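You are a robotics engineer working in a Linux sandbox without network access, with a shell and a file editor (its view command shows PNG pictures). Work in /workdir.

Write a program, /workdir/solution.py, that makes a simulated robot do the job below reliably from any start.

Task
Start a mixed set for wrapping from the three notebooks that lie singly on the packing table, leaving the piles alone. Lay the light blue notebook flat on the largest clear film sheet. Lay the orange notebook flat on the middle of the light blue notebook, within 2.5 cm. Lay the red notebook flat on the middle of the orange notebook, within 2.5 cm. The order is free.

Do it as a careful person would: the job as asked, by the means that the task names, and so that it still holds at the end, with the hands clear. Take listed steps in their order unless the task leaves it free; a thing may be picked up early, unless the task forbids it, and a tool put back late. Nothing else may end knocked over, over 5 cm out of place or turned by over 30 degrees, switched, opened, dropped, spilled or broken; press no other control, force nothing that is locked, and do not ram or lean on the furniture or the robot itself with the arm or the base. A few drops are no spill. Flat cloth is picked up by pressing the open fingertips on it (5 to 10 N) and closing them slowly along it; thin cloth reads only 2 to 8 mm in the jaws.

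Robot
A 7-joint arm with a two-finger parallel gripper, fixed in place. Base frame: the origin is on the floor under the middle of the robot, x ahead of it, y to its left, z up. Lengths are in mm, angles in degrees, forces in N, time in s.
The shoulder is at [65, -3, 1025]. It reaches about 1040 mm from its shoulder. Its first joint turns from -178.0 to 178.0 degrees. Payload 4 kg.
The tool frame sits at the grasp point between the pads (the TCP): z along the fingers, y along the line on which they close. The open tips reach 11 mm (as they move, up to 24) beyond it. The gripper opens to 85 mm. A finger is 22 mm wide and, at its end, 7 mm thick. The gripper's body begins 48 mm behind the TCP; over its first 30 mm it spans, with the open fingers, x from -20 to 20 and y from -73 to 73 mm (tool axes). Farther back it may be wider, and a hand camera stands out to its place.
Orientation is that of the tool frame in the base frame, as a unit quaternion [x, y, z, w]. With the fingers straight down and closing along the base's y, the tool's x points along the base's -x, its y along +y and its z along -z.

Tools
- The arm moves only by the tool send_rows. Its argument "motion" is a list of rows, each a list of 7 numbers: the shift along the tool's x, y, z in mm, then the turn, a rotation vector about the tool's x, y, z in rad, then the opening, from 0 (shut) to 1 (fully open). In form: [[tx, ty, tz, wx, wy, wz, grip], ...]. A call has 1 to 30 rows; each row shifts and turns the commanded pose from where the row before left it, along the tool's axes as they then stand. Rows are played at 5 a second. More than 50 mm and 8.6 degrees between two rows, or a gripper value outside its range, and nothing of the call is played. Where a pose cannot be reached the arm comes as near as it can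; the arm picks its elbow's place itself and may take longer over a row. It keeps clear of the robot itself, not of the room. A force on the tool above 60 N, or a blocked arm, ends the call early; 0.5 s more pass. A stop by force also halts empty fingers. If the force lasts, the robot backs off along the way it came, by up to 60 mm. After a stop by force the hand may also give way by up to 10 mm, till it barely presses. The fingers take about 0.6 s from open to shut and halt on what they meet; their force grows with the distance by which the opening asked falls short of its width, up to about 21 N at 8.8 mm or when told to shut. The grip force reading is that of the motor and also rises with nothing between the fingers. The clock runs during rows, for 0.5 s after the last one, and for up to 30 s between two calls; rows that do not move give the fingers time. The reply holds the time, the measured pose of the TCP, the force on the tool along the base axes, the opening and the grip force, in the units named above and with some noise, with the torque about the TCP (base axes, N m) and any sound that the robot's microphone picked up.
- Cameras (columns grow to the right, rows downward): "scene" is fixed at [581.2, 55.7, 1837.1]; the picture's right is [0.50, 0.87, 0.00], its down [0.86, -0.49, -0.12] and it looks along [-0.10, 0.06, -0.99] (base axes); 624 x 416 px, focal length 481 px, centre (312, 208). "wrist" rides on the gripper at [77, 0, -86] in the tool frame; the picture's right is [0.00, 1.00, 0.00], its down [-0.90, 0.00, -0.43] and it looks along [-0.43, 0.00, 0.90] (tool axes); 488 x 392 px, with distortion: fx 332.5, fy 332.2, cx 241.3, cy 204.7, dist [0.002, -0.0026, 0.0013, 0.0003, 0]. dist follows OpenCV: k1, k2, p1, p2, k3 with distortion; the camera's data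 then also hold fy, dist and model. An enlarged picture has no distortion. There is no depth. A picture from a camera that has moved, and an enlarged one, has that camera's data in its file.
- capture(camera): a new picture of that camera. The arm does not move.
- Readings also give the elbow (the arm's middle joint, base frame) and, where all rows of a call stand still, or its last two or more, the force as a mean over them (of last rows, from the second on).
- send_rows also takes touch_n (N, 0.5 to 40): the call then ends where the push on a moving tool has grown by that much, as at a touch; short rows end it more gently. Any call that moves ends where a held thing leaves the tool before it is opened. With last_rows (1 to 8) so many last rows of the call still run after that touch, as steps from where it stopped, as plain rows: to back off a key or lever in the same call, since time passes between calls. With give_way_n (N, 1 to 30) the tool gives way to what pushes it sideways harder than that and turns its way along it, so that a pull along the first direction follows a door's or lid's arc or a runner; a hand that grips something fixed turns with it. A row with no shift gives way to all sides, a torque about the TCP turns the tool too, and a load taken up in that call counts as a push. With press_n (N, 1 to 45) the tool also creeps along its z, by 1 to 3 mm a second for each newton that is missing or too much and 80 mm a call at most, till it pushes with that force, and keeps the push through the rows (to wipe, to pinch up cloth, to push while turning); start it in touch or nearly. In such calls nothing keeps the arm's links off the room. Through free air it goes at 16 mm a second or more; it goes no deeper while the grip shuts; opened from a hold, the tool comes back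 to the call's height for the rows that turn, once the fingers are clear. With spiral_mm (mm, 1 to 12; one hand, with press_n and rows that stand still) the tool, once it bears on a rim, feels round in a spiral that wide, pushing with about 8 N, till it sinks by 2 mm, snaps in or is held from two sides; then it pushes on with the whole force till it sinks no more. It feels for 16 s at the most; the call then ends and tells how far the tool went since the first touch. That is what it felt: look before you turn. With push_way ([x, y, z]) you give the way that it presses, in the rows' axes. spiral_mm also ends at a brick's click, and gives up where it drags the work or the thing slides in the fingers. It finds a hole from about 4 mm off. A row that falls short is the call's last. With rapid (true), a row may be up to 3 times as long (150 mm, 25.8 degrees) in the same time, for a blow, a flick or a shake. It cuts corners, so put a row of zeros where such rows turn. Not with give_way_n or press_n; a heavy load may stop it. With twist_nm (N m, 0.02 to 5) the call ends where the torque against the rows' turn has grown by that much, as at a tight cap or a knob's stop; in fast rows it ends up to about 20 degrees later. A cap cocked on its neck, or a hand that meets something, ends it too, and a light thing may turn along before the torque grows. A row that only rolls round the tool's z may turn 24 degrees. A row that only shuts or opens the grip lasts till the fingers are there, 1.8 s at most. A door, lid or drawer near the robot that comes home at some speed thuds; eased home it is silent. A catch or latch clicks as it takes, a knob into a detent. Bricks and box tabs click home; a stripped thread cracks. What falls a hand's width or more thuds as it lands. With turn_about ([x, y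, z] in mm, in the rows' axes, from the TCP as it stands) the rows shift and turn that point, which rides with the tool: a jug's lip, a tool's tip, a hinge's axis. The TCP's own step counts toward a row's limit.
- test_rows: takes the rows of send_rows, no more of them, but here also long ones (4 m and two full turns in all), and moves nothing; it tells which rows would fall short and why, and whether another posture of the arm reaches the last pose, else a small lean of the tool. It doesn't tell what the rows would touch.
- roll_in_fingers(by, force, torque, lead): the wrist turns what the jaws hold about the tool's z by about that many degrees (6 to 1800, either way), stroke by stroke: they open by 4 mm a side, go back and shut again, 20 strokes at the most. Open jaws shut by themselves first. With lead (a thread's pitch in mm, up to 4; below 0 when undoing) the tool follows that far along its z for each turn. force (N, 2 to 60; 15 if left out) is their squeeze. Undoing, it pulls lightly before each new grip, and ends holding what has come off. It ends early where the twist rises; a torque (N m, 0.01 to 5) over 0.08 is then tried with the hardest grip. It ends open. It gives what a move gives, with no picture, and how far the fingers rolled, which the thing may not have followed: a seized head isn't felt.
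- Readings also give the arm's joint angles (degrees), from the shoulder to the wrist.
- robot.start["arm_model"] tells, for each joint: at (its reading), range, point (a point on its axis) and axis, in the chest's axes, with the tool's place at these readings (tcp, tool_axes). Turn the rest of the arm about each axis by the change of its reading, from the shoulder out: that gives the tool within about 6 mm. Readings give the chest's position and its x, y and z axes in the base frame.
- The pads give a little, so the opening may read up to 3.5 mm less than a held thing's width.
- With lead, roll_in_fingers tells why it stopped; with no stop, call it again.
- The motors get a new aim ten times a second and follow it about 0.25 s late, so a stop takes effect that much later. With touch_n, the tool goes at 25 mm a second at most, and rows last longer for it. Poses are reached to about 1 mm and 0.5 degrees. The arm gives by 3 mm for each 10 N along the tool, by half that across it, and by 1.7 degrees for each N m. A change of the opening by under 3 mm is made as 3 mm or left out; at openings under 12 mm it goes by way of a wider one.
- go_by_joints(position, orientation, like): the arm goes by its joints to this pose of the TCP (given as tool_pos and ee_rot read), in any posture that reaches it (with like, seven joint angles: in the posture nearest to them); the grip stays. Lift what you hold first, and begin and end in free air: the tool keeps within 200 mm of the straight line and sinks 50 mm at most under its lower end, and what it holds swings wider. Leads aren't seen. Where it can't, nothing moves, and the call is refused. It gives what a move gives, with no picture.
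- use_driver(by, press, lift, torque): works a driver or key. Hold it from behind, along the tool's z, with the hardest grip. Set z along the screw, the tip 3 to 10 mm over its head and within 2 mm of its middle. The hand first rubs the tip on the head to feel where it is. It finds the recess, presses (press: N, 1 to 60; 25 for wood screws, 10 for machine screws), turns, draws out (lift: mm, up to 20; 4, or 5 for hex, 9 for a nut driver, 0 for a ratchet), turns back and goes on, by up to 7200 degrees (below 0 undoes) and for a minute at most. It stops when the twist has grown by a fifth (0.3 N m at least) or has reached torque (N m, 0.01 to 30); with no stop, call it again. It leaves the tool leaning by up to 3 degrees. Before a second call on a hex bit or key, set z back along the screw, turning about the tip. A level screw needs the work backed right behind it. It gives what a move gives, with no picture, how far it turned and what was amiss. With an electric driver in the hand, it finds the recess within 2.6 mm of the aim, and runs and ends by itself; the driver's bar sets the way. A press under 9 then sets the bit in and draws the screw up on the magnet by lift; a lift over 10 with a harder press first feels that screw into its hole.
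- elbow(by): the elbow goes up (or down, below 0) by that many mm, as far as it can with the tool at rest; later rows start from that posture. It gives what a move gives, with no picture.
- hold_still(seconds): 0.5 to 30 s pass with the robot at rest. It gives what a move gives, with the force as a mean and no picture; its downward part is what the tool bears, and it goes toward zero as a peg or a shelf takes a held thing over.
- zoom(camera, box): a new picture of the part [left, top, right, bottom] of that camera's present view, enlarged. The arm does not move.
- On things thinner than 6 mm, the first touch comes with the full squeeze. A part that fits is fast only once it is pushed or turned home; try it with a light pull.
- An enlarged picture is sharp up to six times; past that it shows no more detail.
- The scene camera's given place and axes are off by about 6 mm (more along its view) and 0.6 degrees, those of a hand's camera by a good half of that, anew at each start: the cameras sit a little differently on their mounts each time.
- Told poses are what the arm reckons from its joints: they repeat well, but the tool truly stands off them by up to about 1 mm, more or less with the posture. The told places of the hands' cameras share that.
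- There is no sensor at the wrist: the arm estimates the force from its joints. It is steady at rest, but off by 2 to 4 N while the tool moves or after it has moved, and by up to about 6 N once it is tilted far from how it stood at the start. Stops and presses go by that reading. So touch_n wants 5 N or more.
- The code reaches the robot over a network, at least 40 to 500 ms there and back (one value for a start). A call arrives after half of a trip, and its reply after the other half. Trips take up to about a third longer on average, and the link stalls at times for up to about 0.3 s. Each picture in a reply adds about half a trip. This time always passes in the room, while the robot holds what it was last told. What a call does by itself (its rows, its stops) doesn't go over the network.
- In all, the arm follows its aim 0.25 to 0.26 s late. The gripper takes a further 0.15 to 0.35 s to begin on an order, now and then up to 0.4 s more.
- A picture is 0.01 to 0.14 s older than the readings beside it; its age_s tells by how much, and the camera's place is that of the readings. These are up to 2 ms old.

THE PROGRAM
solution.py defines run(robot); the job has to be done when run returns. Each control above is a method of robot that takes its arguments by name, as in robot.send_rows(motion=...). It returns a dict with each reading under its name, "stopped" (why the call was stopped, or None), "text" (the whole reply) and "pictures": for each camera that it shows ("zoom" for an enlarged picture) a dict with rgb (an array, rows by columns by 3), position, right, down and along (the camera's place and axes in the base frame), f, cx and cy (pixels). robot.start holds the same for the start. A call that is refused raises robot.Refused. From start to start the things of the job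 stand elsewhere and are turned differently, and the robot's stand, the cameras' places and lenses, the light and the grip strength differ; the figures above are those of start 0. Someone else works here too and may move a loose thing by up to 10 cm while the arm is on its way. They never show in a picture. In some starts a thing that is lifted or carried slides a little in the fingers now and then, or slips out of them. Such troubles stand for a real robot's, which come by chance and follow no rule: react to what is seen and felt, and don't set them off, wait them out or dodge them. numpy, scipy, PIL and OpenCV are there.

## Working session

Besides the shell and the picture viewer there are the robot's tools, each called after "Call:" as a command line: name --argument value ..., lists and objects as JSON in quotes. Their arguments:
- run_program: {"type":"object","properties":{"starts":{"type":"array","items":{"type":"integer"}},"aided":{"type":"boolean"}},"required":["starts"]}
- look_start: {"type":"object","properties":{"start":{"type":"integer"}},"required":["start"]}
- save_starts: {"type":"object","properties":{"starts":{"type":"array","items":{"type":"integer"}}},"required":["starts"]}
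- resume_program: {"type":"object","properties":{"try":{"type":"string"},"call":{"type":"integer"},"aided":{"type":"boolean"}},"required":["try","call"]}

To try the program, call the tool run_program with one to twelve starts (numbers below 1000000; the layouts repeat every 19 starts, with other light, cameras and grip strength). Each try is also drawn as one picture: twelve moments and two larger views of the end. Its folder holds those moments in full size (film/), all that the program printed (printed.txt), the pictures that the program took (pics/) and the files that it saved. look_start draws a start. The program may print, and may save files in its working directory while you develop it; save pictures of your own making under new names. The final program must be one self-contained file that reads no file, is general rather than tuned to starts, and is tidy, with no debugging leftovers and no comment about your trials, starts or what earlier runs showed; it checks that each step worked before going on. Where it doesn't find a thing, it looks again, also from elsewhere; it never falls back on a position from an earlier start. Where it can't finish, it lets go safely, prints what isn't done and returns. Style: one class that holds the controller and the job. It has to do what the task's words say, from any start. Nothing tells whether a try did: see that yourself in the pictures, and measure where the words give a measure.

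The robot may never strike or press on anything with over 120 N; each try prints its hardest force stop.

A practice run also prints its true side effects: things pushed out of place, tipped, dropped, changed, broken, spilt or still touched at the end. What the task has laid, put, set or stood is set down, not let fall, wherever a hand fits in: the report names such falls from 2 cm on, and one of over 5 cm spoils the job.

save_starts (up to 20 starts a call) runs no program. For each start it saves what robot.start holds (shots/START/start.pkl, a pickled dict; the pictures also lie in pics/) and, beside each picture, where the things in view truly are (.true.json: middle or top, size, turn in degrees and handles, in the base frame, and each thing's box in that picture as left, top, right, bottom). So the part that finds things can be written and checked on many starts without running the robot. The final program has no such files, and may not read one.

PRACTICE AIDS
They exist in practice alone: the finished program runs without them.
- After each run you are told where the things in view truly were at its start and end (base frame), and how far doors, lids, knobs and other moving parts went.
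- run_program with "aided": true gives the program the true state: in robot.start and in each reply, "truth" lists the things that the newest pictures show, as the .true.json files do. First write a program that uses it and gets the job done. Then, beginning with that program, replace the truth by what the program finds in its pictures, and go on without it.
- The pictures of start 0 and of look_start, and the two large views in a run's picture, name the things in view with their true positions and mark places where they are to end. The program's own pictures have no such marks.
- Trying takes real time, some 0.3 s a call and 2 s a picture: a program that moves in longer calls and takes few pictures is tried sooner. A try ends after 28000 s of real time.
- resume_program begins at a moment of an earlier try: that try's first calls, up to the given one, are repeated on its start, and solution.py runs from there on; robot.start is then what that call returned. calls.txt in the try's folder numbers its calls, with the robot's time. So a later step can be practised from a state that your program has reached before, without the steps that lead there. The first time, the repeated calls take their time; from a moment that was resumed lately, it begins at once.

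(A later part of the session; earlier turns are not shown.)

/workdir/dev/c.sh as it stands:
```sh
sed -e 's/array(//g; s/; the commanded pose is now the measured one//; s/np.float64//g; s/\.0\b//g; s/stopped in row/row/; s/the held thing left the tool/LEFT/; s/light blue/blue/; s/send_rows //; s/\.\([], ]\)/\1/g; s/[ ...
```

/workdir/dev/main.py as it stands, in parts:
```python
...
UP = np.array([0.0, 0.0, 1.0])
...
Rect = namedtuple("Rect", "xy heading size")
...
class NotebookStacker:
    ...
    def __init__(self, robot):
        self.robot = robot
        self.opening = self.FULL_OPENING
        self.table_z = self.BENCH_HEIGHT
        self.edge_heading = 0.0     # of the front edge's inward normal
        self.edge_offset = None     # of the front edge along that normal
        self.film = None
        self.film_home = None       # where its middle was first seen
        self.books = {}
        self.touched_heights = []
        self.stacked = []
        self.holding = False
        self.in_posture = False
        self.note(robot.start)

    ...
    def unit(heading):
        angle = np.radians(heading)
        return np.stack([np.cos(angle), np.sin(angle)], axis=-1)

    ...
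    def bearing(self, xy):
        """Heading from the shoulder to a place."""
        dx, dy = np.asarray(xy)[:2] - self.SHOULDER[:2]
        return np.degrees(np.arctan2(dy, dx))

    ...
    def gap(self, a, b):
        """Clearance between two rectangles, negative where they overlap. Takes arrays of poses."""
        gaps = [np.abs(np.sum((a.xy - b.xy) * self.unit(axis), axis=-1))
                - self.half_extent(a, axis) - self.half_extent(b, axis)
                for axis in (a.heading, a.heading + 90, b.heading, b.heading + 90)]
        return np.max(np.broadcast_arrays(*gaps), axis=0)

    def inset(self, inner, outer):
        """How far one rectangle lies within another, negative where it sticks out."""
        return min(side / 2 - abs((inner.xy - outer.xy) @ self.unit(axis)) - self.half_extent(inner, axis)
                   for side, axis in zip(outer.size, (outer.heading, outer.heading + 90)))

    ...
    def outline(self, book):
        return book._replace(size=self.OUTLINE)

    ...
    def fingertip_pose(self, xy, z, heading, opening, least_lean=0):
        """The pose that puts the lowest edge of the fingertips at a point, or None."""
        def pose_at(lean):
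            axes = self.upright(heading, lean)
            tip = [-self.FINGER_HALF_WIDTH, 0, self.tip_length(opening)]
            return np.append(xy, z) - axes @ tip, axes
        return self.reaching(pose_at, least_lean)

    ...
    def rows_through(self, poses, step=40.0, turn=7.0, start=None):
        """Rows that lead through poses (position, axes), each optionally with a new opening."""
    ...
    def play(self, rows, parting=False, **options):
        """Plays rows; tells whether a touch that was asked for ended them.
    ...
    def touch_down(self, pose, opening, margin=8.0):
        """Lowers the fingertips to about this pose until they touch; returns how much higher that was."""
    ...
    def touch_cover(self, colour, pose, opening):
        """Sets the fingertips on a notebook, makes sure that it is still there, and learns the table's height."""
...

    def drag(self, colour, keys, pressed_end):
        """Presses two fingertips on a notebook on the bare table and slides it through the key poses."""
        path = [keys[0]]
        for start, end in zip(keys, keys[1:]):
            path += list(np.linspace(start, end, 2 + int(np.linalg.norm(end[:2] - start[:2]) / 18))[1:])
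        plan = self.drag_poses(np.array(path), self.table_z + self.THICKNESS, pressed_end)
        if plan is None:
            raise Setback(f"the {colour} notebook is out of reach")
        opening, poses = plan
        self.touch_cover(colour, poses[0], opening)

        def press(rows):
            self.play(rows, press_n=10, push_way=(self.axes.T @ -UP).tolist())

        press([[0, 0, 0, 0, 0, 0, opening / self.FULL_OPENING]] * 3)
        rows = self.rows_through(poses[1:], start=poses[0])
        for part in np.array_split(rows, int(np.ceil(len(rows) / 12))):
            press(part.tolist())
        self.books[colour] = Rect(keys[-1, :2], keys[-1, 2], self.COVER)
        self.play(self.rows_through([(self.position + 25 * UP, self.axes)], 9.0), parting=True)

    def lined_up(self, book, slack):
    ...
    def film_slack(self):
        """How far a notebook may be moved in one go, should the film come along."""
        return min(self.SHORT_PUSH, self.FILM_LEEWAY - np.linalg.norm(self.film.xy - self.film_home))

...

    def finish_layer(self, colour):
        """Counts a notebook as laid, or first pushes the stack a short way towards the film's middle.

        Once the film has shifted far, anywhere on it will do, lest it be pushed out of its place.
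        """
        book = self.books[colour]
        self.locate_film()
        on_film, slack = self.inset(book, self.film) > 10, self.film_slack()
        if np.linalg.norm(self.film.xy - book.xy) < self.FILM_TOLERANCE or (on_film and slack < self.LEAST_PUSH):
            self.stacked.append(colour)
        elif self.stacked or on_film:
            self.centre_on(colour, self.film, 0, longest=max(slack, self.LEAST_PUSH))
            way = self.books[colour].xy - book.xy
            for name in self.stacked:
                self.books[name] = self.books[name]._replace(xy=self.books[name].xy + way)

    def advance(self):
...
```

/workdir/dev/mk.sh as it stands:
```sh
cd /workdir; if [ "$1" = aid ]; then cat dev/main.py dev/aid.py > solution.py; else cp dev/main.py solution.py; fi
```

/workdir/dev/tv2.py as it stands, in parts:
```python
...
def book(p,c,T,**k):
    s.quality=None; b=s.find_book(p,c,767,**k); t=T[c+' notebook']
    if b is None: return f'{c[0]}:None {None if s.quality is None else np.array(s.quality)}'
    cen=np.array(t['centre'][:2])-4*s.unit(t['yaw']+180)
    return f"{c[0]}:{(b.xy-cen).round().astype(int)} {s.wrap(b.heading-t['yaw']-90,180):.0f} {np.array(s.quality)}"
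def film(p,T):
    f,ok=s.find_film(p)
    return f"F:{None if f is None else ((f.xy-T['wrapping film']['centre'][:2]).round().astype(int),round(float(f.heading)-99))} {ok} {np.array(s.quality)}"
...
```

Call:
run_program --starts '[1016,1000,139,135,140,52,93,1,133,44]' --aided true

```text
start 1016: the program ran to its end; ended at 469 s after 262 calls; force stops 0; side effects: none; picture: runs/045_start1016/film.png
truly, at the start (base frame, mm): light blue notebook middle [665.0, 63.0, 763.0], turned -113.0 degrees; wrapping film middle [725.0, -258.0, 760.0], its own corners [[522.0, -78.0, 760.0], [587.0, -492.0, 760.0], [928.0, -438.0, 760.0], [863.0, -24.0, 760.0]], 100% lying open; orange notebook middle [726.0, 214.0, 764.0], turned -90.0 degrees; red notebook middle [842.0, 328.0, 764.0], turned -90.0 degrees; cover of the light blue notebook middle [664.0, 59.0, 767.0], turned to -0.0 degrees (shut 0.0, open 170.0)
truly, at the end (base frame, mm): light blue notebook middle [736.0, -317.0, 764.0], turned -173.0 degrees; wrapping film middle [723.0, -293.0, 760.0], its own corners [[507.0, -127.0, 760.0], [603.0, -536.0, 760.0], [939.0, -458.0, 760.0], [843.0, -49.0, 760.0]], 100% lying open; orange notebook middle [737.0, -317.0, 771.0], turned -173.0 degrees; red notebook middle [737.0, -316.0, 778.0], turned -173.0 degrees
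truly, parts that move: cover of the light blue notebook turns from 0 (shut) to 170 (open) degrees: -0 at the start, -0 to -0 on the way, -0 at the end; tape roll turns from 0 (shut) to 360 (open) degrees: -0 at the start, -0 to -0 on the way, -0 at the end
setback: the grip missed the notebook
setback: the notebook left the fingers
setback: the notebook left the fingers
setback: the notebook left the fingers
setback: the notebook left the fingers
setback: stopped in row 5: the held thing left the tool; the commanded pose is now the measured one
setback: the notebook left the fingers
The notebooks are stacked on the film.

start 1000: the program ran to its end; ended at 211 s after 130 calls; force stops 0; side effects: none; picture: runs/045_start1000/film.png
truly, at the start (base frame, mm): light blue notebook middle [661.0, 229.0, 763.0], turned 149.0 degrees; wrapping film middle [625.0, -208.0, 760.0], its own corners [[422.0, -28.0, 760.0], [487.0, -442.0, 760.0], [828.0, -389.0, 760.0], [763.0, 26.0, 760.0]], 100% lying open; orange notebook middle [472.0, 500.0, 764.0], turned -90.0 degrees; red notebook middle [568.0, 649.0, 764.0], turned -90.0 degrees; cover of the light blue notebook middle [658.0, 231.0, 767.0], turned to -0.0 degrees (shut 0.0, open 170.0)
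truly, at the end (base frame, mm): light blue notebook middle [620.0, -210.0, 764.0], turned 10.0 degrees; wrapping film middle [625.0, -208.0, 760.0], its own corners [[422.0, -28.0, 760.0], [488.0, -443.0, 760.0], [828.0, -389.0, 760.0], [763.0, 26.0, 760.0]], 100% lying open; orange notebook middle [628.0, -205.0, 771.0], turned -170.0 degrees; red notebook middle [626.0, -204.0, 778.0], turned -171.0 degrees
truly, parts that move: cover of the light blue notebook turns from 0 (shut) to 170 (open) degrees: -0 at the start, -0 to -0 on the way, -0 at the end; tape roll turns from 0 (shut) to 360 (open) degrees: -0 at the start, -0 to -0 on the way, -0 at the end
setback: the orange notebook was no longer under the fingers
The notebooks are stacked on the film.

start 139: the program ran to its end; ended at 261 s after 138 calls; force stops 0; side effects: none; picture: runs/045_start139/film.png
truly, at the start (base frame, mm): light blue notebook middle [461.0, 360.0, 763.0], turned 20.0 degrees; wrapping film middle [625.0, -158.0, 760.0], its own corners [[422.0, 22.0, 760.0], [487.0, -392.0, 760.0], [828.0, -339.0, 760.0], [763.0, 76.0, 760.0]], 100% lying open; orange notebook middle [685.0, 273.0, 764.0], turned -90.0 degrees; red notebook middle [655.0, 607.0, 764.0], turned -90.0 degrees; tape roll middle [773.0, -465.0, 846.0], turned to -0.0 degrees (shut 0.0, open 360.0); tape dispenser middle [724.0, -471.0, 828.0], turned -82.0 degrees
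truly, at the end (base frame, mm): light blue notebook middle [620.0, -164.0, 764.0], turned 9.0 degrees; wrapping film middle [625.0, -158.0, 760.0], its own corners [[422.0, 22.0, 760.0], [487.0, -393.0, 760.0], [828.0, -339.0, 760.0], [763.0, 76.0, 760.0]], 100% lying open; orange notebook middle [625.0, -158.0, 771.0], turned -171.0 degrees; red notebook middle [625.0, -156.0, 778.0], turned -171.0 degrees
truly, parts that move: tape roll turns from 0 (shut) to 360 (open) degrees: -0 at the start, -0 to -0 on the way, -0 at the end; cover of the light blue notebook turns from 0 (shut) to 170 (open) degrees: -0 at the start, -0 to -0 on the way, -0 at the end
setback: the grip missed the notebook
The notebooks are stacked on the film.

start 135: the program ran to its end; ended at 251 s after 157 calls; force stops 0; side effects: none; picture: runs/045_start135/film.png
truly, at the start (base frame, mm): light blue notebook middle [677.0, 90.0, 763.0], turned -142.0 degrees; wrapping film middle [675.0, -158.0, 760.0], its own corners [[472.0, 22.0, 760.0], [537.0, -393.0, 760.0], [878.0, -339.0, 760.0], [813.0, 76.0, 760.0]], 100% lying open; orange notebook middle [625.0, 308.0, 764.0], turned -90.0 degrees; red notebook middle [522.0, 559.0, 764.0], turned -90.0 degrees; cover of the light blue notebook middle [674.0, 87.0, 767.0], turned to -0.0 degrees (shut 0.0, open 170.0)
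truly, at the end (base frame, mm): light blue notebook middle [679.0, -154.0, 764.0], turned -171.0 degrees; wrapping film middle [677.0, -161.0, 760.0], its own corners [[472.0, 17.0, 760.0], [542.0, -397.0, 760.0], [883.0, -339.0, 760.0], [812.0, 75.0, 760.0]], 100% lying open; orange notebook middle [680.0, -154.0, 771.0], turned -170.0 degrees; red notebook middle [679.0, -148.0, 778.0], turned -170.0 degrees
truly, parts that move: cover of the light blue notebook turns from 0 (shut) to 170 (open) degrees: -0 at the start, -0 to 0.2 on the way, -0 at the end; tape roll turns from 0 (shut) to 360 (open) degrees: -0 at the start, -0 to -0 on the way, -0 at the end
The notebooks are stacked on the film.

start 140: the program ran to its end; ended at 358 s after 187 calls; force stops 0; side effects: none; picture: runs/045_start140/film.png
truly, at the start (base frame, mm): light blue notebook middle [631.0, 142.0, 763.0], turned -172.0 degrees; wrapping film middle [625.0, -208.0, 760.0], its own corners [[422.0, -28.0, 760.0], [487.0, -442.0, 760.0], [828.0, -389.0, 760.0], [763.0, 26.0, 760.0]], 100% lying open; orange notebook middle [454.0, 306.0, 764.0], turned -90.0 degrees; red notebook middle [637.0, 405.0, 764.0], turned -90.0 degrees; cover of the light blue notebook middle [627.0, 141.0, 767.0], turned to -0.0 degrees (shut 0.0, open 170.0)
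truly, at the end (base frame, mm): light blue notebook middle [630.0, -223.0, 764.0], turned -172.0 degrees; wrapping film middle [626.0, -218.0, 760.0], its own corners [[427.0, -34.0, 760.0], [484.0, -450.0, 760.0], [826.0, -402.0, 760.0], [768.0, 14.0, 760.0]], 100% lying open; orange notebook middle [632.0, -224.0, 771.0], turned -172.0 degrees; red notebook middle [633.0, -222.0, 778.0], turned -172.0 degrees
truly, parts that move: cover of the light blue notebook turns from 0 (shut) to 170 (open) degrees: -0 at the start, -0 to -0 on the way, -0 at the end; tape roll turns from 0 (shut) to 360 (open) degrees: -0 at the start, -0 to -0 on the way, -0 at the end
setback: the orange notebook was no longer under the fingers
setback: the notebook left the fingers
setback: the notebook left the fingers
The notebooks are stacked on the film.

start 52: the program ran to its end; ended at 194 s after 105 calls; force stops 0; side effects: none; picture: runs/045_start52/film.png
truly, at the start (base frame, mm): light blue notebook middle [602.0, 137.0, 763.0], turned -65.0 degrees; wrapping film middle [625.0, -208.0, 760.0], its own corners [[422.0, -28.0, 760.0], [487.0, -442.0, 760.0], [828.0, -389.0, 760.0], [763.0, 26.0, 760.0]], 100% lying open; orange notebook middle [441.0, 285.0, 764.0], turned -90.0 degrees; red notebook middle [512.0, 654.0, 764.0], turned -90.0 degrees; cover of the light blue notebook middle [604.0, 134.0, 767.0], turned to -0.0 degrees (shut 0.0, open 170.0)
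truly, at the end (base frame, mm): light blue notebook middle [631.0, -208.0, 764.0], turned -171.0 degrees; wrapping film middle [625.0, -208.0, 760.0], its own corners [[422.0, -28.0, 760.0], [487.0, -442.0, 760.0], [828.0, -389.0, 760.0], [763.0, 26.0, 760.0]], 100% lying open; orange notebook middle [625.0, -204.0, 771.0], turned -172.0 degrees; red notebook middle [625.0, -208.0, 778.0], turned -173.0 degrees
truly, parts that move: cover of the light blue notebook turns from 0 (shut) to 170 (open) degrees: -0 at the start, -0 to -0 on the way, -0 at the end; tape roll turns from 0 (shut) to 360 (open) degrees: -0 at the start, -0 to -0 on the way, -0 at the end
The notebooks are stacked on the film.

start 93: the program ran to its end; ended at 220 s after 131 calls; force stops 0; side effects: none; picture: runs/045_start93/film.png
truly, at the start (base frame, mm): light blue notebook middle [647.0, 157.0, 763.0], turned -88.0 degrees; wrapping film middle [675.0, -258.0, 760.0], its own corners [[472.0, -78.0, 760.0], [537.0, -493.0, 760.0], [878.0, -439.0, 760.0], [813.0, -24.0, 760.0]], 100% lying open; orange notebook middle [582.0, 309.0, 764.0], turned -90.0 degrees; red notebook middle [706.0, 430.0, 764.0], turned -90.0 degrees; cover of the light blue notebook middle [647.0, 153.0, 767.0], turned to -0.0 degrees (shut 0.0, open 170.0)
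truly, at the end (base frame, mm): wrapping film middle [675.0, -259.0, 760.0], its own corners [[471.0, -79.0, 760.0], [538.0, -494.0, 760.0], [879.0, -438.0, 760.0], [811.0, -24.0, 760.0]], 100% lying open; orange notebook middle [676.0, -267.0, 771.0], turned -171.0 degrees; red notebook middle [677.0, -263.0, 778.0], turned -170.0 degrees
truly, parts that move: cover of the light blue notebook turns from 0 (shut) to 170 (open) degrees: -0 at the start, -0 to -0 on the way, -0 at the end; tape roll turns from 0 (shut) to 360 (open) degrees: -0 at the start, -0 to -0 on the way, -0 at the end
The notebooks are stacked on the film.

start 1: the program ran to its end; ended at 262 s after 131 calls; force stops 0; side effects: none; picture: runs/045_start1/film.png
truly, at the start (base frame, mm): light blue notebook middle [478.0, 137.0, 763.0], turned 69.0 degrees; wrapping film middle [575.0, -208.0, 760.0], its own corners [[372.0, -28.0, 760.0], [437.0, -442.0, 760.0], [778.0, -389.0, 760.0], [713.0, 26.0, 760.0]], 100% lying open; orange notebook middle [399.0, 315.0, 764.0], turned -90.0 degrees; red notebook middle [686.0, 404.0, 764.0], turned -90.0 degrees; cover of the light blue notebook middle [479.0, 141.0, 767.0], turned to -0.0 degrees (shut 0.0, open 170.0)
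truly, at the end (base frame, mm): light blue notebook middle [570.0, -206.0, 764.0], turned 10.0 degrees; wrapping film middle [575.0, -208.0, 760.0], its own corners [[372.0, -27.0, 760.0], [437.0, -442.0, 760.0], [778.0, -388.0, 760.0], [713.0, 26.0, 760.0]], 100% lying open; orange notebook middle [575.0, -202.0, 771.0], turned -170.0 degrees; red notebook middle [573.0, -199.0, 778.0], turned -170.0 degrees
truly, parts that move: cover of the light blue notebook turns from 0 (shut) to 170 (open) degrees: -0 at the start, -0 to -0 on the way, -0 at the end; tape roll turns from 0 (shut) to 360 (open) degrees: -0 at the start, -0 to -0 on the way, -0 at the end
The notebooks are stacked on the film.

start 133: the program ran to its end; ended at 461 s after 246 calls; force stops 0; side effects: none; picture: runs/045_start133/film.png
truly, at the start (base frame, mm): light blue notebook middle [562.0, 105.0, 763.0], turned 170.0 degrees; wrapping film middle [625.0, -208.0, 760.0], its own corners [[422.0, -28.0, 760.0], [487.0, -442.0, 760.0], [828.0, -389.0, 760.0], [763.0, 26.0, 760.0]], 100% lying open; orange notebook middle [662.0, 342.0, 764.0], turned -90.0 degrees; red notebook middle [645.0, 590.0, 764.0], turned -90.0 degrees; cover of the light blue notebook middle [558.0, 106.0, 767.0], turned to -0.0 degrees (shut 0.0, open 170.0)
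truly, at the end (base frame, mm): light blue notebook middle [621.0, -221.0, 764.0], turned 4.0 degrees; wrapping film middle [627.0, -221.0, 760.0], its own corners [[429.0, -35.0, 760.0], [483.0, -452.0, 760.0], [826.0, -407.0, 760.0], [772.0, 9.0, 760.0]], 100% lying open; orange notebook middle [626.0, -215.0, 771.0], turned -177.0 degrees; red notebook middle [625.0, -220.0, 778.0], turned -176.0 degrees
truly, parts that move: cover of the light blue notebook turns from 0 (shut) to 170 (open) degrees: -0 at the start, -0 to -0 on the way, -0 at the end; tape roll turns from 0 (shut) to 360 (open) degrees: -0 at the start, -0 to -0 on the way, -0 at the end
setback: the notebook left the fingers
setback: the notebook left the fingers
setback: the notebook left the fingers
The notebooks are stacked on the film.

start 44: the program ran to its end; ended at 233 s after 117 calls; force stops 0; side effects: none; picture: runs/045_start44/film.png
truly, at the start (base frame, mm): light blue notebook middle [461.0, 360.0, 763.0], turned 20.0 degrees; wrapping film middle [625.0, -158.0, 760.0], its own corners [[422.0, 22.0, 760.0], [487.0, -392.0, 760.0], [828.0, -339.0, 760.0], [763.0, 76.0, 760.0]], 100% lying open; orange notebook middle [685.0, 273.0, 764.0], turned -90.0 degrees; red notebook middle [655.0, 607.0, 764.0], turned -90.0 degrees; cover of the light blue notebook middle [465.0, 361.0, 767.0], turned to -0.0 degrees (shut 0.0, open 170.0)
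truly, at the end (base frame, mm): light blue notebook middle [628.0, -176.0, 764.0], turned 12.0 degrees; wrapping film middle [624.0, -160.0, 760.0], its own corners [[420.0, 19.0, 760.0], [488.0, -395.0, 760.0], [829.0, -339.0, 760.0], [760.0, 75.0, 760.0]], 100% lying open; orange notebook middle [633.0, -166.0, 771.0], turned -167.0 degrees; red notebook middle [633.0, -161.0, 778.0], turned -167.0 degrees
truly, parts that move: cover of the light blue notebook turns from 0 (shut) to 170 (open) degrees: -0 at the start, -0 to -0 on the way, -0 at the end; tape roll turns from 0 (shut) to 360 (open) degrees: -0 at the start, -0 to -0 on the way, -0 at the end
setback: the light blue notebook was no longer under the fingers
The notebooks are stacked on the film.
```

```bash
cd /workdir; for s in 1016 133 140; do echo == $s; sh dev/c.sh runs/045_start$s/log.txt | grep -E "STOP|locate_film|push|lay |in hand" | cut -c1-80 | awk '!($2=="locate_film" && $6" "$7==p){print} $2=="locate_film"{p=$6" "$7}'; done
```

```text
== 1016
14 locate_film 722 -262 99 725 -258 760
41 STOP row 3: LEFT 559.5 400.5 797.7 45.9 0.5 0.6 -0.6
104 STOP row 9: LEFT 712 -199.2 820.4 0 0.4 1.4 -0.6
115 locate_film 721 -297 103.5 723 -293 760
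158 in hand 5 1 76 expected z 76 yaw -1 7.2
166 lay 730 -314 -83 14.4 70.7 20.7 63.1 48.9 59.1 -30.9
210 push red 180 71
225 STOP row 9: LEFT 586.5 331.2 827 0 0.6 2.1 0.5
262 STOP row 27: LEFT 692.3 -49.1 833.5 0 0.6 1.4 0.2
292 push red 108 130
345 STOP row 20: LEFT 653.2 106.3 833 0 1.5 1.5 1.1
365 STOP row 5: LEFT 627.4 266.8 788.7 46.5 -0.3 2 0
403 STOP row 14: LEFT 625.8 172.3 830.6 0 0.2 0.2 0.1
451 in hand 6 -0 65 expected z 66 yaw -1 7.2
460 lay 731 -315 -83 15.9 70.6 24 63.3 46.1 58.1 -29.1
== 133
14 locate_film 628 -211 99 625 -208 760
60 STOP row 19: LEFT 572.9 73.6 820.2 0 0.9 -0.6 -0.5
73 locate_film 630 -215 98 625 -211 760
89 push blue 118 30
93 locate_film 632 -215 98.5 626 -211 760
110 push blue 118 60
151 STOP row 21: LEFT 597.4 16.5 820.3 0 0.7 -1.3 -2.2
165 locate_film 631 -225 98 627 -220 760
177 push blue 270 26 0
196 push blue 270 26 0
216 push blue 272 26 0
261 push orange 180 69
278 STOP row 23: LEFT 616.9 14.6 825.8 0 -0.1 -1.4 -1.4
291 locate_film 631 -225 98 627 -221 760
308 push orange 182 120
332 push orange 91 140
382 in hand -1 -0 64 expected z 65 yaw -1 7.2
391 lay 627 -217 -86 23.9 64.2 13.9 80.2 51.9 65.4 -47.4
444 in hand -2 0 69 expected z 67 yaw 0 7.2
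454 lay 626 -211 -86 23.1 63.4 11.6 79.2 52.3 68 -47.2
== 140
15 locate_film 621 -212 98.5 625 -208 760
105 STOP row 21: LEFT 579.8 33.5 821.3 0 -3.2 -1.4 -2.8
117 locate_film 621 -221 98 625 -217 760
136 push blue 112 130
182 in hand 10 -1 67 expected z 61 yaw -1 7.2
192 lay 620 -215 -82 27.8 63.2 18.3 87.7 52.7 57.8 -50
199 locate_film 622 -225 97 626 -218 760
218 push orange 180 67
245 in hand 9 -0 62 expected z 64 yaw 0 7.2
254 lay 623 -221 -82 24.5 61.7 13.9 87.2 56.3 60.5 -50.6
295 STOP row 14: LEFT 523.6 251.7 830.3 0 -2.3 0 -3.4
341 in hand 10 0 60 expected z 61 yaw 0 7.2
350 lay 623 -222 -82 24.9 61.2 14.6 87.1 55.6 60.9 -49.6
```

```bash
cd /workdir && cp dev/main.py dev/main_045.py && python3 - <<'EOF'
p='dev/main.py'; s=open(p).read()
def rep(a,b):
    global s
    assert s.count(a)==1,(a,s.count(a))
    s=s.replace(a,b)
rep('''        self.touch_cover(colour, poses[0], opening)

        def press(rows):
            self.play(rows, press_n=10, push_way=(self.axes.T @ -UP).tolist())

        press([[0, 0, 0, 0, 0, 0, opening / self.FULL_OPENING]] * 3)
        rows = self.rows_through(poses[1:], start=poses[0])
        for part in np.array_split(rows, int(np.ceil(len(rows) / 12))):
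            press(part.tolist())
        self.books[colour] = Rect(keys[-1, :2], keys[-1, 2], self.COVER)
        self.play(self.rows_through([(self.position + 25 * UP, self.axes)], 9.0), parting=True)
''','''        self.touch_cover(colour, poses[0], opening)
        self.slide_pressed(poses, force=10)
        self.books[colour] = Rect(keys[-1, :2], keys[-1, 2], self.COVER)
''')
rep('''    def drag(self, colour, keys, pressed_end):
''','''    def slide_pressed(self, poses, force):
        """Presses down where the fingertips touch, keeps the force through the poses, and lifts off."""
        def press(rows):
            self.play(rows, press_n=force, push_way=(self.axes.T @ -UP).tolist())

        press([[0, 0, 0, 0, 0, 0, self.opening / self.FULL_OPENING]] * 3)
        rows = self.rows_through(poses[1:], start=poses[0])
        for part in np.array_split(rows, int(np.ceil(len(rows) / 12))):
            press(part.tolist())
        self.play(self.rows_through([(self.position + 25 * UP, self.axes)], 9.0), parting=True)

    def drag(self, colour, keys, pressed_end):
''')
rep('''    def finish_layer(self, colour):
''','''    def draw_film_back(self):
        """Draws the film to its place by the leading rim, with all on it; tells whether there was room to."""
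        way, opening = self.film_home - self.film.xy, 30.0
        direction = way / np.linalg.norm(way)
        shares = np.abs(self.unit(self.film.heading + np.array([0, 90])) @ direction)
        start = self.film.xy + direction / np.max(shares / (np.array(self.FILM) / 2 - 40))
        facing = self.bearing(start)
        poses = [self.fingertip_pose(xy - self.FINGER_HALF_WIDTH * self.unit(facing), self.table_z, facing, opening)
                 for xy in np.linspace(start, start + way, 12)]
        room = Rect(start + way / 2, np.degrees(np.arctan2(way[1], way[0])), (np.linalg.norm(way) + 60, 60.0))
        if None in poses or any(self.gap(room, self.outline(book)) < 0 for book in self.books.values()):
            return False
        self.film_draws += 1
        self.touch_down(poses[0], opening, margin=12.0)
        self.slide_pressed(poses, force=7)
        self.follow(self.ORDER[:len(self.stacked) + 1], way)
        return True

    def follow(self, colours, way):
        for name in colours:
            self.books[name] = self.books[name]._replace(xy=self.books[name].xy + way)

    def finish_layer(self, colour):
''')
rep('''        on_film, slack = self.inset(book, self.film) > 10, self.film_slack()
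''','''        on_film, slack = self.inset(book, self.film) > 10, self.film_slack()
        if slack < 0 and self.film_draws < 3 and self.draw_film_back():
            return
''')
rep('''            way = self.books[colour].xy - book.xy
            for name in self.stacked:
                self.books[name] = self.books[name]._replace(xy=self.books[name].xy + way)
''','''            self.follow(self.stacked, self.books[colour].xy - book.xy)
''')
rep('''        self.books = {}
''','''        self.film_draws = 0
        self.books = {}
''')
open(p,'w').write(s)
EOF
awk 'length>120' dev/main.py; sh dev/mk.sh aid; cat >> solution.py <<'EOF'

def TWEAK(s):
    f=s.finish_layer; done=[]
    k=int(abs(s.position[0])+abs(s.position[1]))%3
    def g(c):
        if c not in done:
            done.append(c)
            if c=='light blue': s.home0=s.film_home.copy(); s.film_home=s.home0+[(0,-48),(-12,-46),(14,-45)][k]
            if c=='red': s.film_home=s.home0
        return f(c)
    s.finish_layer=g
EOF
```

```text
(no output)
```

Call:
run_program --starts '[52,1016,106]' --aided true

```text
start 52: the program ran to its end; ended at 257 s after 143 calls; force stops 0; side effects: none; picture: runs/046_start52/film.png
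truly, at the start (base frame, mm): light blue notebook middle [602.0, 137.0, 763.0], turned -65.0 degrees; wrapping film middle [625.0, -208.0, 760.0], its own corners [[422.0, -28.0, 760.0], [487.0, -442.0, 760.0], [828.0, -389.0, 760.0], [763.0, 26.0, 760.0]], 100% lying open; orange notebook middle [441.0, 285.0, 764.0], turned -90.0 degrees; red notebook middle [512.0, 654.0, 764.0], turned -90.0 degrees; cover of the light blue notebook middle [604.0, 134.0, 767.0], turned to -0.0 degrees (shut 0.0, open 170.0)
truly, at the end (base frame, mm): light blue notebook middle [630.0, -206.0, 764.0], turned -173.0 degrees; wrapping film middle [624.0, -210.0, 760.0], its own corners [[425.0, -25.0, 760.0], [483.0, -441.0, 760.0], [824.0, -393.0, 760.0], [765.0, 22.0, 760.0]], 100% lying open; orange notebook middle [626.0, -211.0, 771.0], turned -171.0 degrees; red notebook middle [628.0, -215.0, 778.0], turned -172.0 degrees
truly, parts that move: cover of the light blue notebook turns from 0 (shut) to 170 (open) degrees: -0 at the start, -0 to -0 on the way, -0 at the end; tape roll turns from 0 (shut) to 360 (open) degrees: -0 at the start, -0 to -0 on the way, -0 at the end
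The notebooks are stacked on the film.

start 1016: the program ran to its end; ended at 404 s after 223 calls; force stops 0; side effects: none; picture: runs/046_start1016/film.png
truly, at the start (base frame, mm): light blue notebook middle [665.0, 63.0, 763.0], turned -113.0 degrees; wrapping film middle [725.0, -258.0, 760.0], its own corners [[522.0, -78.0, 760.0], [587.0, -492.0, 760.0], [928.0, -438.0, 760.0], [863.0, -24.0, 760.0]], 100% lying open; orange notebook middle [726.0, 214.0, 764.0], turned -90.0 degrees; red notebook middle [842.0, 328.0, 764.0], turned -90.0 degrees; cover of the light blue notebook middle [664.0, 59.0, 767.0], turned to -0.0 degrees (shut 0.0, open 170.0)
truly, at the end (base frame, mm): light blue notebook middle [728.0, -262.0, 764.0], turned -170.0 degrees; wrapping film middle [725.0, -260.0, 760.0], its own corners [[520.0, -82.0, 760.0], [590.0, -496.0, 760.0], [930.0, -438.0, 760.0], [859.0, -24.0, 760.0]], 100% lying open; orange notebook middle [729.0, -262.0, 771.0], turned -170.0 degrees; red notebook middle [729.0, -260.0, 778.0], turned -171.0 degrees
truly, parts that move: cover of the light blue notebook turns from 0 (shut) to 170 (open) degrees: -0 at the start, -0 to -0 on the way, -0 at the end; tape roll turns from 0 (shut) to 360 (open) degrees: -0 at the start, -0 to -0 on the way, -0 at the end
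setback: the grip missed the notebook
setback: the notebook left the fingers
setback: stopped in row 4: the held thing left the tool; the commanded pose is now the measured one
The notebooks are stacked on the film.

start 106: the program ran to its end; ended at 301 s after 185 calls; force stops 0; side effects: none; picture: runs/046_start106/film.png
truly, at the start (base frame, mm): light blue notebook middle [485.0, 42.0, 763.0], turned 146.0 degrees; wrapping film middle [625.0, -258.0, 760.0], its own corners [[422.0, -78.0, 760.0], [487.0, -492.0, 760.0], [828.0, -439.0, 760.0], [763.0, -24.0, 760.0]], 100% lying open; orange notebook middle [641.0, 416.0, 764.0], turned -90.0 degrees; red notebook middle [604.0, 526.0, 764.0], turned -90.0 degrees; cover of the light blue notebook middle [482.0, 44.0, 767.0], turned to -0.0 degrees (shut 0.0, open 170.0)
truly, at the end (base frame, mm): light blue notebook middle [627.0, -279.0, 764.0], turned 8.0 degrees; wrapping film middle [625.0, -262.0, 760.0], its own corners [[425.0, -78.0, 760.0], [484.0, -494.0, 760.0], [826.0, -445.0, 760.0], [765.0, -29.0, 760.0]], 100% lying open; orange notebook middle [633.0, -277.0, 771.0], turned -173.0 degrees; red notebook middle [633.0, -275.0, 778.0], turned -172.0 degrees
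truly, parts that move: cover of the light blue notebook turns from 0 (shut) to 170 (open) degrees: -0 at the start, -0 to -0 on the way, -0 at the end; tape roll turns from 0 (shut) to 360 (open) degrees: -0 at the start, -0 to -0 on the way, -0 at the end
setback: the grip missed the notebook
The notebooks are stacked on the film.
```

```bash
cd /workdir && for s in 52 1016 106; do echo == $s; sh dev/c.sh runs/046_start$s/log.txt | grep -E "STOP|locate_film|push|lay |FAILED|covered" | cut -c1-80; done; grep -n "film_draws\|MOST_STEPS" dev/main.py
```

```text
== 52
14 locate_film 627 -216 98.5 625 -208 760
78 lay 626 -210 -82 31.1 64.2 23 86.9 48.6 55.8 -47.1
85 locate_film 627 -216 98.5 625 -208 760
104 locate_film 618 -263 98.5 615 -254 760
151 lay 610 -250 -82 23.6 60.7 16.1 92.3 59 56.1 -53.7
155 locate_covered blue 617 -257 100 621 -249 764 -172 0
163 push orange 278 18 1
167 locate_covered blue 616 -255 96 621 -251 764 -172 0
174 push orange 100 21 1
178 locate_covered blue 614 -261 100 621 -250 764 -172 0
181 locate_film 616 -264 99 615 -254 760
232 lay 613 -255 -80 22 58.7 14.3 94.9 63.3 55.4 -55.2
236 locate_covered orange 616 -265 99 616 -254 771 -170 0
236 locate_covered blue 616 -265 99 620 -249 764 -172 0
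239 locate_film 616 -262 98 615 -254 760
253 locate_covered orange 626 -221 98 626 -211 771 -171 0
253 locate_covered blue 626 -221 98 630 -206 764 -173 0
257 locate_film 625 -221 98 624 -210 760
== 1016
14 locate_film 722 -262 99 725 -258 760
59 take FAILED Setbackthe grip missed the notebook
79 push blue 180 49
93 STOP row 2: LEFT 557.3 400 795.3 46.5 0.6 0.5 -0.7
128 lay 721 -256 -81 22.4 70.6 25 67.2 44.2 58 -32.4
135 locate_film 722 -262 99 725 -258 760
155 locate_film 719 -308 100 722 -303 760
210 lay 720 -303 -80 18 68.2 23.4 72.1 51 53 -35.1
214 locate_covered blue 722 -307 100 725 -305 764 -170 0
217 locate_film 719 -308 100 722 -303 760
258 push red 180 71
273 STOP row 25: LEFT 673.8 -44.2 832.5 0 0.5 0.9 0.7
282 locate_covered orange 724 -307 100 727 -304 771 -170 0
286 locate_film 719 -308 100 722 -303 760
301 push red 112 120
319 STOP row 4: LEFT 617.7 218.1 788.5 46.5 0.9 1.2 2.3
321 drag FAILED Setbackrow 4: LEFT
376 lay 721 -302 -80 18 67.7 23.1 71.2 50.8 54.4 -34.1
380 locate_covered orange 723 -306 100 726 -304 771 -170 0
380 locate_covered blue 723 -306 100 725 -305 764 -170 0
383 locate_film 719 -308 100 722 -303 760
400 locate_covered orange 725 -264 100 729 -262 771 -170 0
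400 locate_covered blue 725 -264 100 728 -262 764 -170 0
403 locate_film 722 -266 100 725 -260 760
== 106
13 locate_film 623 -262 98.5 625 -258 760
38 STOP row 3: LEFT 458.7 400.5 799.1 46.4 -1.4 -1.3 -0.7
57 take FAILED Setbackthe grip missed the notebook
106 lay 623 -256 -82 23.7 62.1 18 90.8 58.4 54.1 -52.1
113 locate_film 623 -262 98.5 625 -258 760
130 locate_film 626 -308 99.5 626 -306 760
164 push orange 180 66
208 lay 631 -310 -81 16.7 60.7 16.4 92 66 51.8 -53.3
212 locate_covered blue 630 -321 98 629 -323 764 9 0
215 locate_film 626 -308 99.5 626 -306 760
246 push red 180 68
277 lay 629 -315 -82 14.6 59.7 13.7 91.6 67.2 54 -52.9
280 locate_covered orange 630 -320 98 635 -322 771 -172 0
280 locate_covered blue 630 -320 98 629 -323 763 9 0
283 locate_film 623 -308 99 627 -306 760
298 locate_covered orange 628 -276 98 633 -277 771 -173 0
298 locate_covered blue 628 -276 98 627 -279 764 8 0
300 locate_film 624 -267 98.5 625 -262 760
51:    MOST_STEPS, MOST_SETBACKS_IN_A_ROW = 150, 10
61:        self.film_draws = 0
975:        self.film_draws += 1
993:        if slack < 0 and self.film_draws < 3 and self.draw_film_back():
1049:        for _ in range(self.MOST_STEPS):
```

```bash
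cd /workdir && sh dev/c.sh runs/046_start52/log.txt | grep -v touch_down | awk '$1>135 && $1<185' | cut -c1-90; python3 - <<'EOF'
p='dev/main.py'; s=open(p).read()
def rep(a,b):
    global s
    assert s.count(a)==1,(a,s.count(a))
    s=s.replace(a,b)
rep("MOST_STEPS, MOST_SETBACKS_IN_A_ROW = 150, 10","MOST_STEPS, MOST_SETBACKS_IN_A_ROW, MOST_FILM_DRAWS = 150, 10, 5")
rep("if slack < 0 and self.film_draws < 3 and self.draw_film_back():","if slack < self.LEAST_PUSH and self.film_draws < self.MOST_FILM_DRAWS and self.draw_film_back():")
rep('''        Once the film has shifted far, anywhere on it will do, lest it be pushed out of its place.
''','''        A film that has shifted far is drawn back. Failing that, anywhere on it will do.
''')
open(p,'w').write(s)
EOF
sed -n '/def draw_film_back/,/def advance/p' dev/main.py
```

```text
139 sight_landing 618 -255 37 -> 610 -256 35 621 -250 764 -172 0
142 in hand 6 0 57 expected z 63 yaw -1 7.3
151 lay 610 -250 -82 23.6 60.7 16.1 92.3 59 56.1 -53.7
155 locate orange 612 -239 98 614 -234 771 -172 0
155 locate_covered blue 617 -257 100 621 -249 764 -172 0
163 push orange 278 18 1
167 locate orange 615 -276 100 617 -270 771 -170 0
167 locate_covered blue 616 -255 96 621 -251 764 -172 0
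174 push orange 100 21 1
178 locate orange 614 -261 100 616 -255 771 -170 0
178 locate_covered blue 614 -261 100 621 -250 764 -172 0
181 locate_film 616 -264 99 615 -254 760
    def draw_film_back(self):
        """Draws the film to its place by the leading rim, with all on it; tells whether there was room to."""
        way, opening = self.film_home - self.film.xy, 30.0
        direction = way / np.linalg.norm(way)
        shares = np.abs(self.unit(self.film.heading + np.array([0, 90])) @ direction)
        start = self.film.xy + direction / np.max(shares / (np.array(self.FILM) / 2 - 40))
        facing = self.bearing(start)
        poses = [self.fingertip_pose(xy - self.FINGER_HALF_WIDTH * self.unit(facing), self.table_z, facing, opening)
                 for xy in np.linspace(start, start + way, 12)]
        room = Rect(start + way / 2, np.degrees(np.arctan2(way[1], way[0])), (np.linalg.norm(way) + 60, 60.0))
        if None in poses or any(self.gap(room, self.outline(book)) < 0 for book in self.books.values()):
            return False
        self.film_draws += 1
        self.touch_down(poses[0], opening, margin=12.0)
        self.slide_pressed(poses, force=7)
        self.follow(self.ORDER[:len(self.stacked) + 1], way)
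        return True

    def follow(self, colours, way):
        for name in colours:
            self.books[name] = self.books[name]._replace(xy=self.books[name].xy + way)

    def finish_layer(self, colour):
        """Counts a notebook as laid, or first pushes the stack a short way towards the film's middle.

        A film that has shifted far is drawn back. Failing that, anywhere on it will do.
        """
        book = self.books[colour]
        self.locate_film()
        on_film, slack = self.inset(book, self.film) > 10, self.film_slack()
        if slack < self.LEAST_PUSH and self.film_draws < self.MOST_FILM_DRAWS and self.draw_film_back():
            return
        if np.linalg.norm(self.film.xy - book.xy) < self.FILM_TOLERANCE or (on_film and slack < self.LEAST_PUSH):
            self.stacked.append(colour)
        elif self.stacked or on_film:
            self.centre_on(colour, self.film, 0, longest=max(slack, self.LEAST_PUSH))
            self.follow(self.stacked, self.books[colour].xy - book.xy)

    def advance(self):
```

```bash
cd /workdir && awk 'length>120' dev/main.py; python3 dev/ps.py 0 80 5; sh dev/mk.sh final; cmp solution.py dev/main.py && cp solution.py dev/final_047.py
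```

```text
ok 80 of 80 max steps 23 max t 5 warn 0
```

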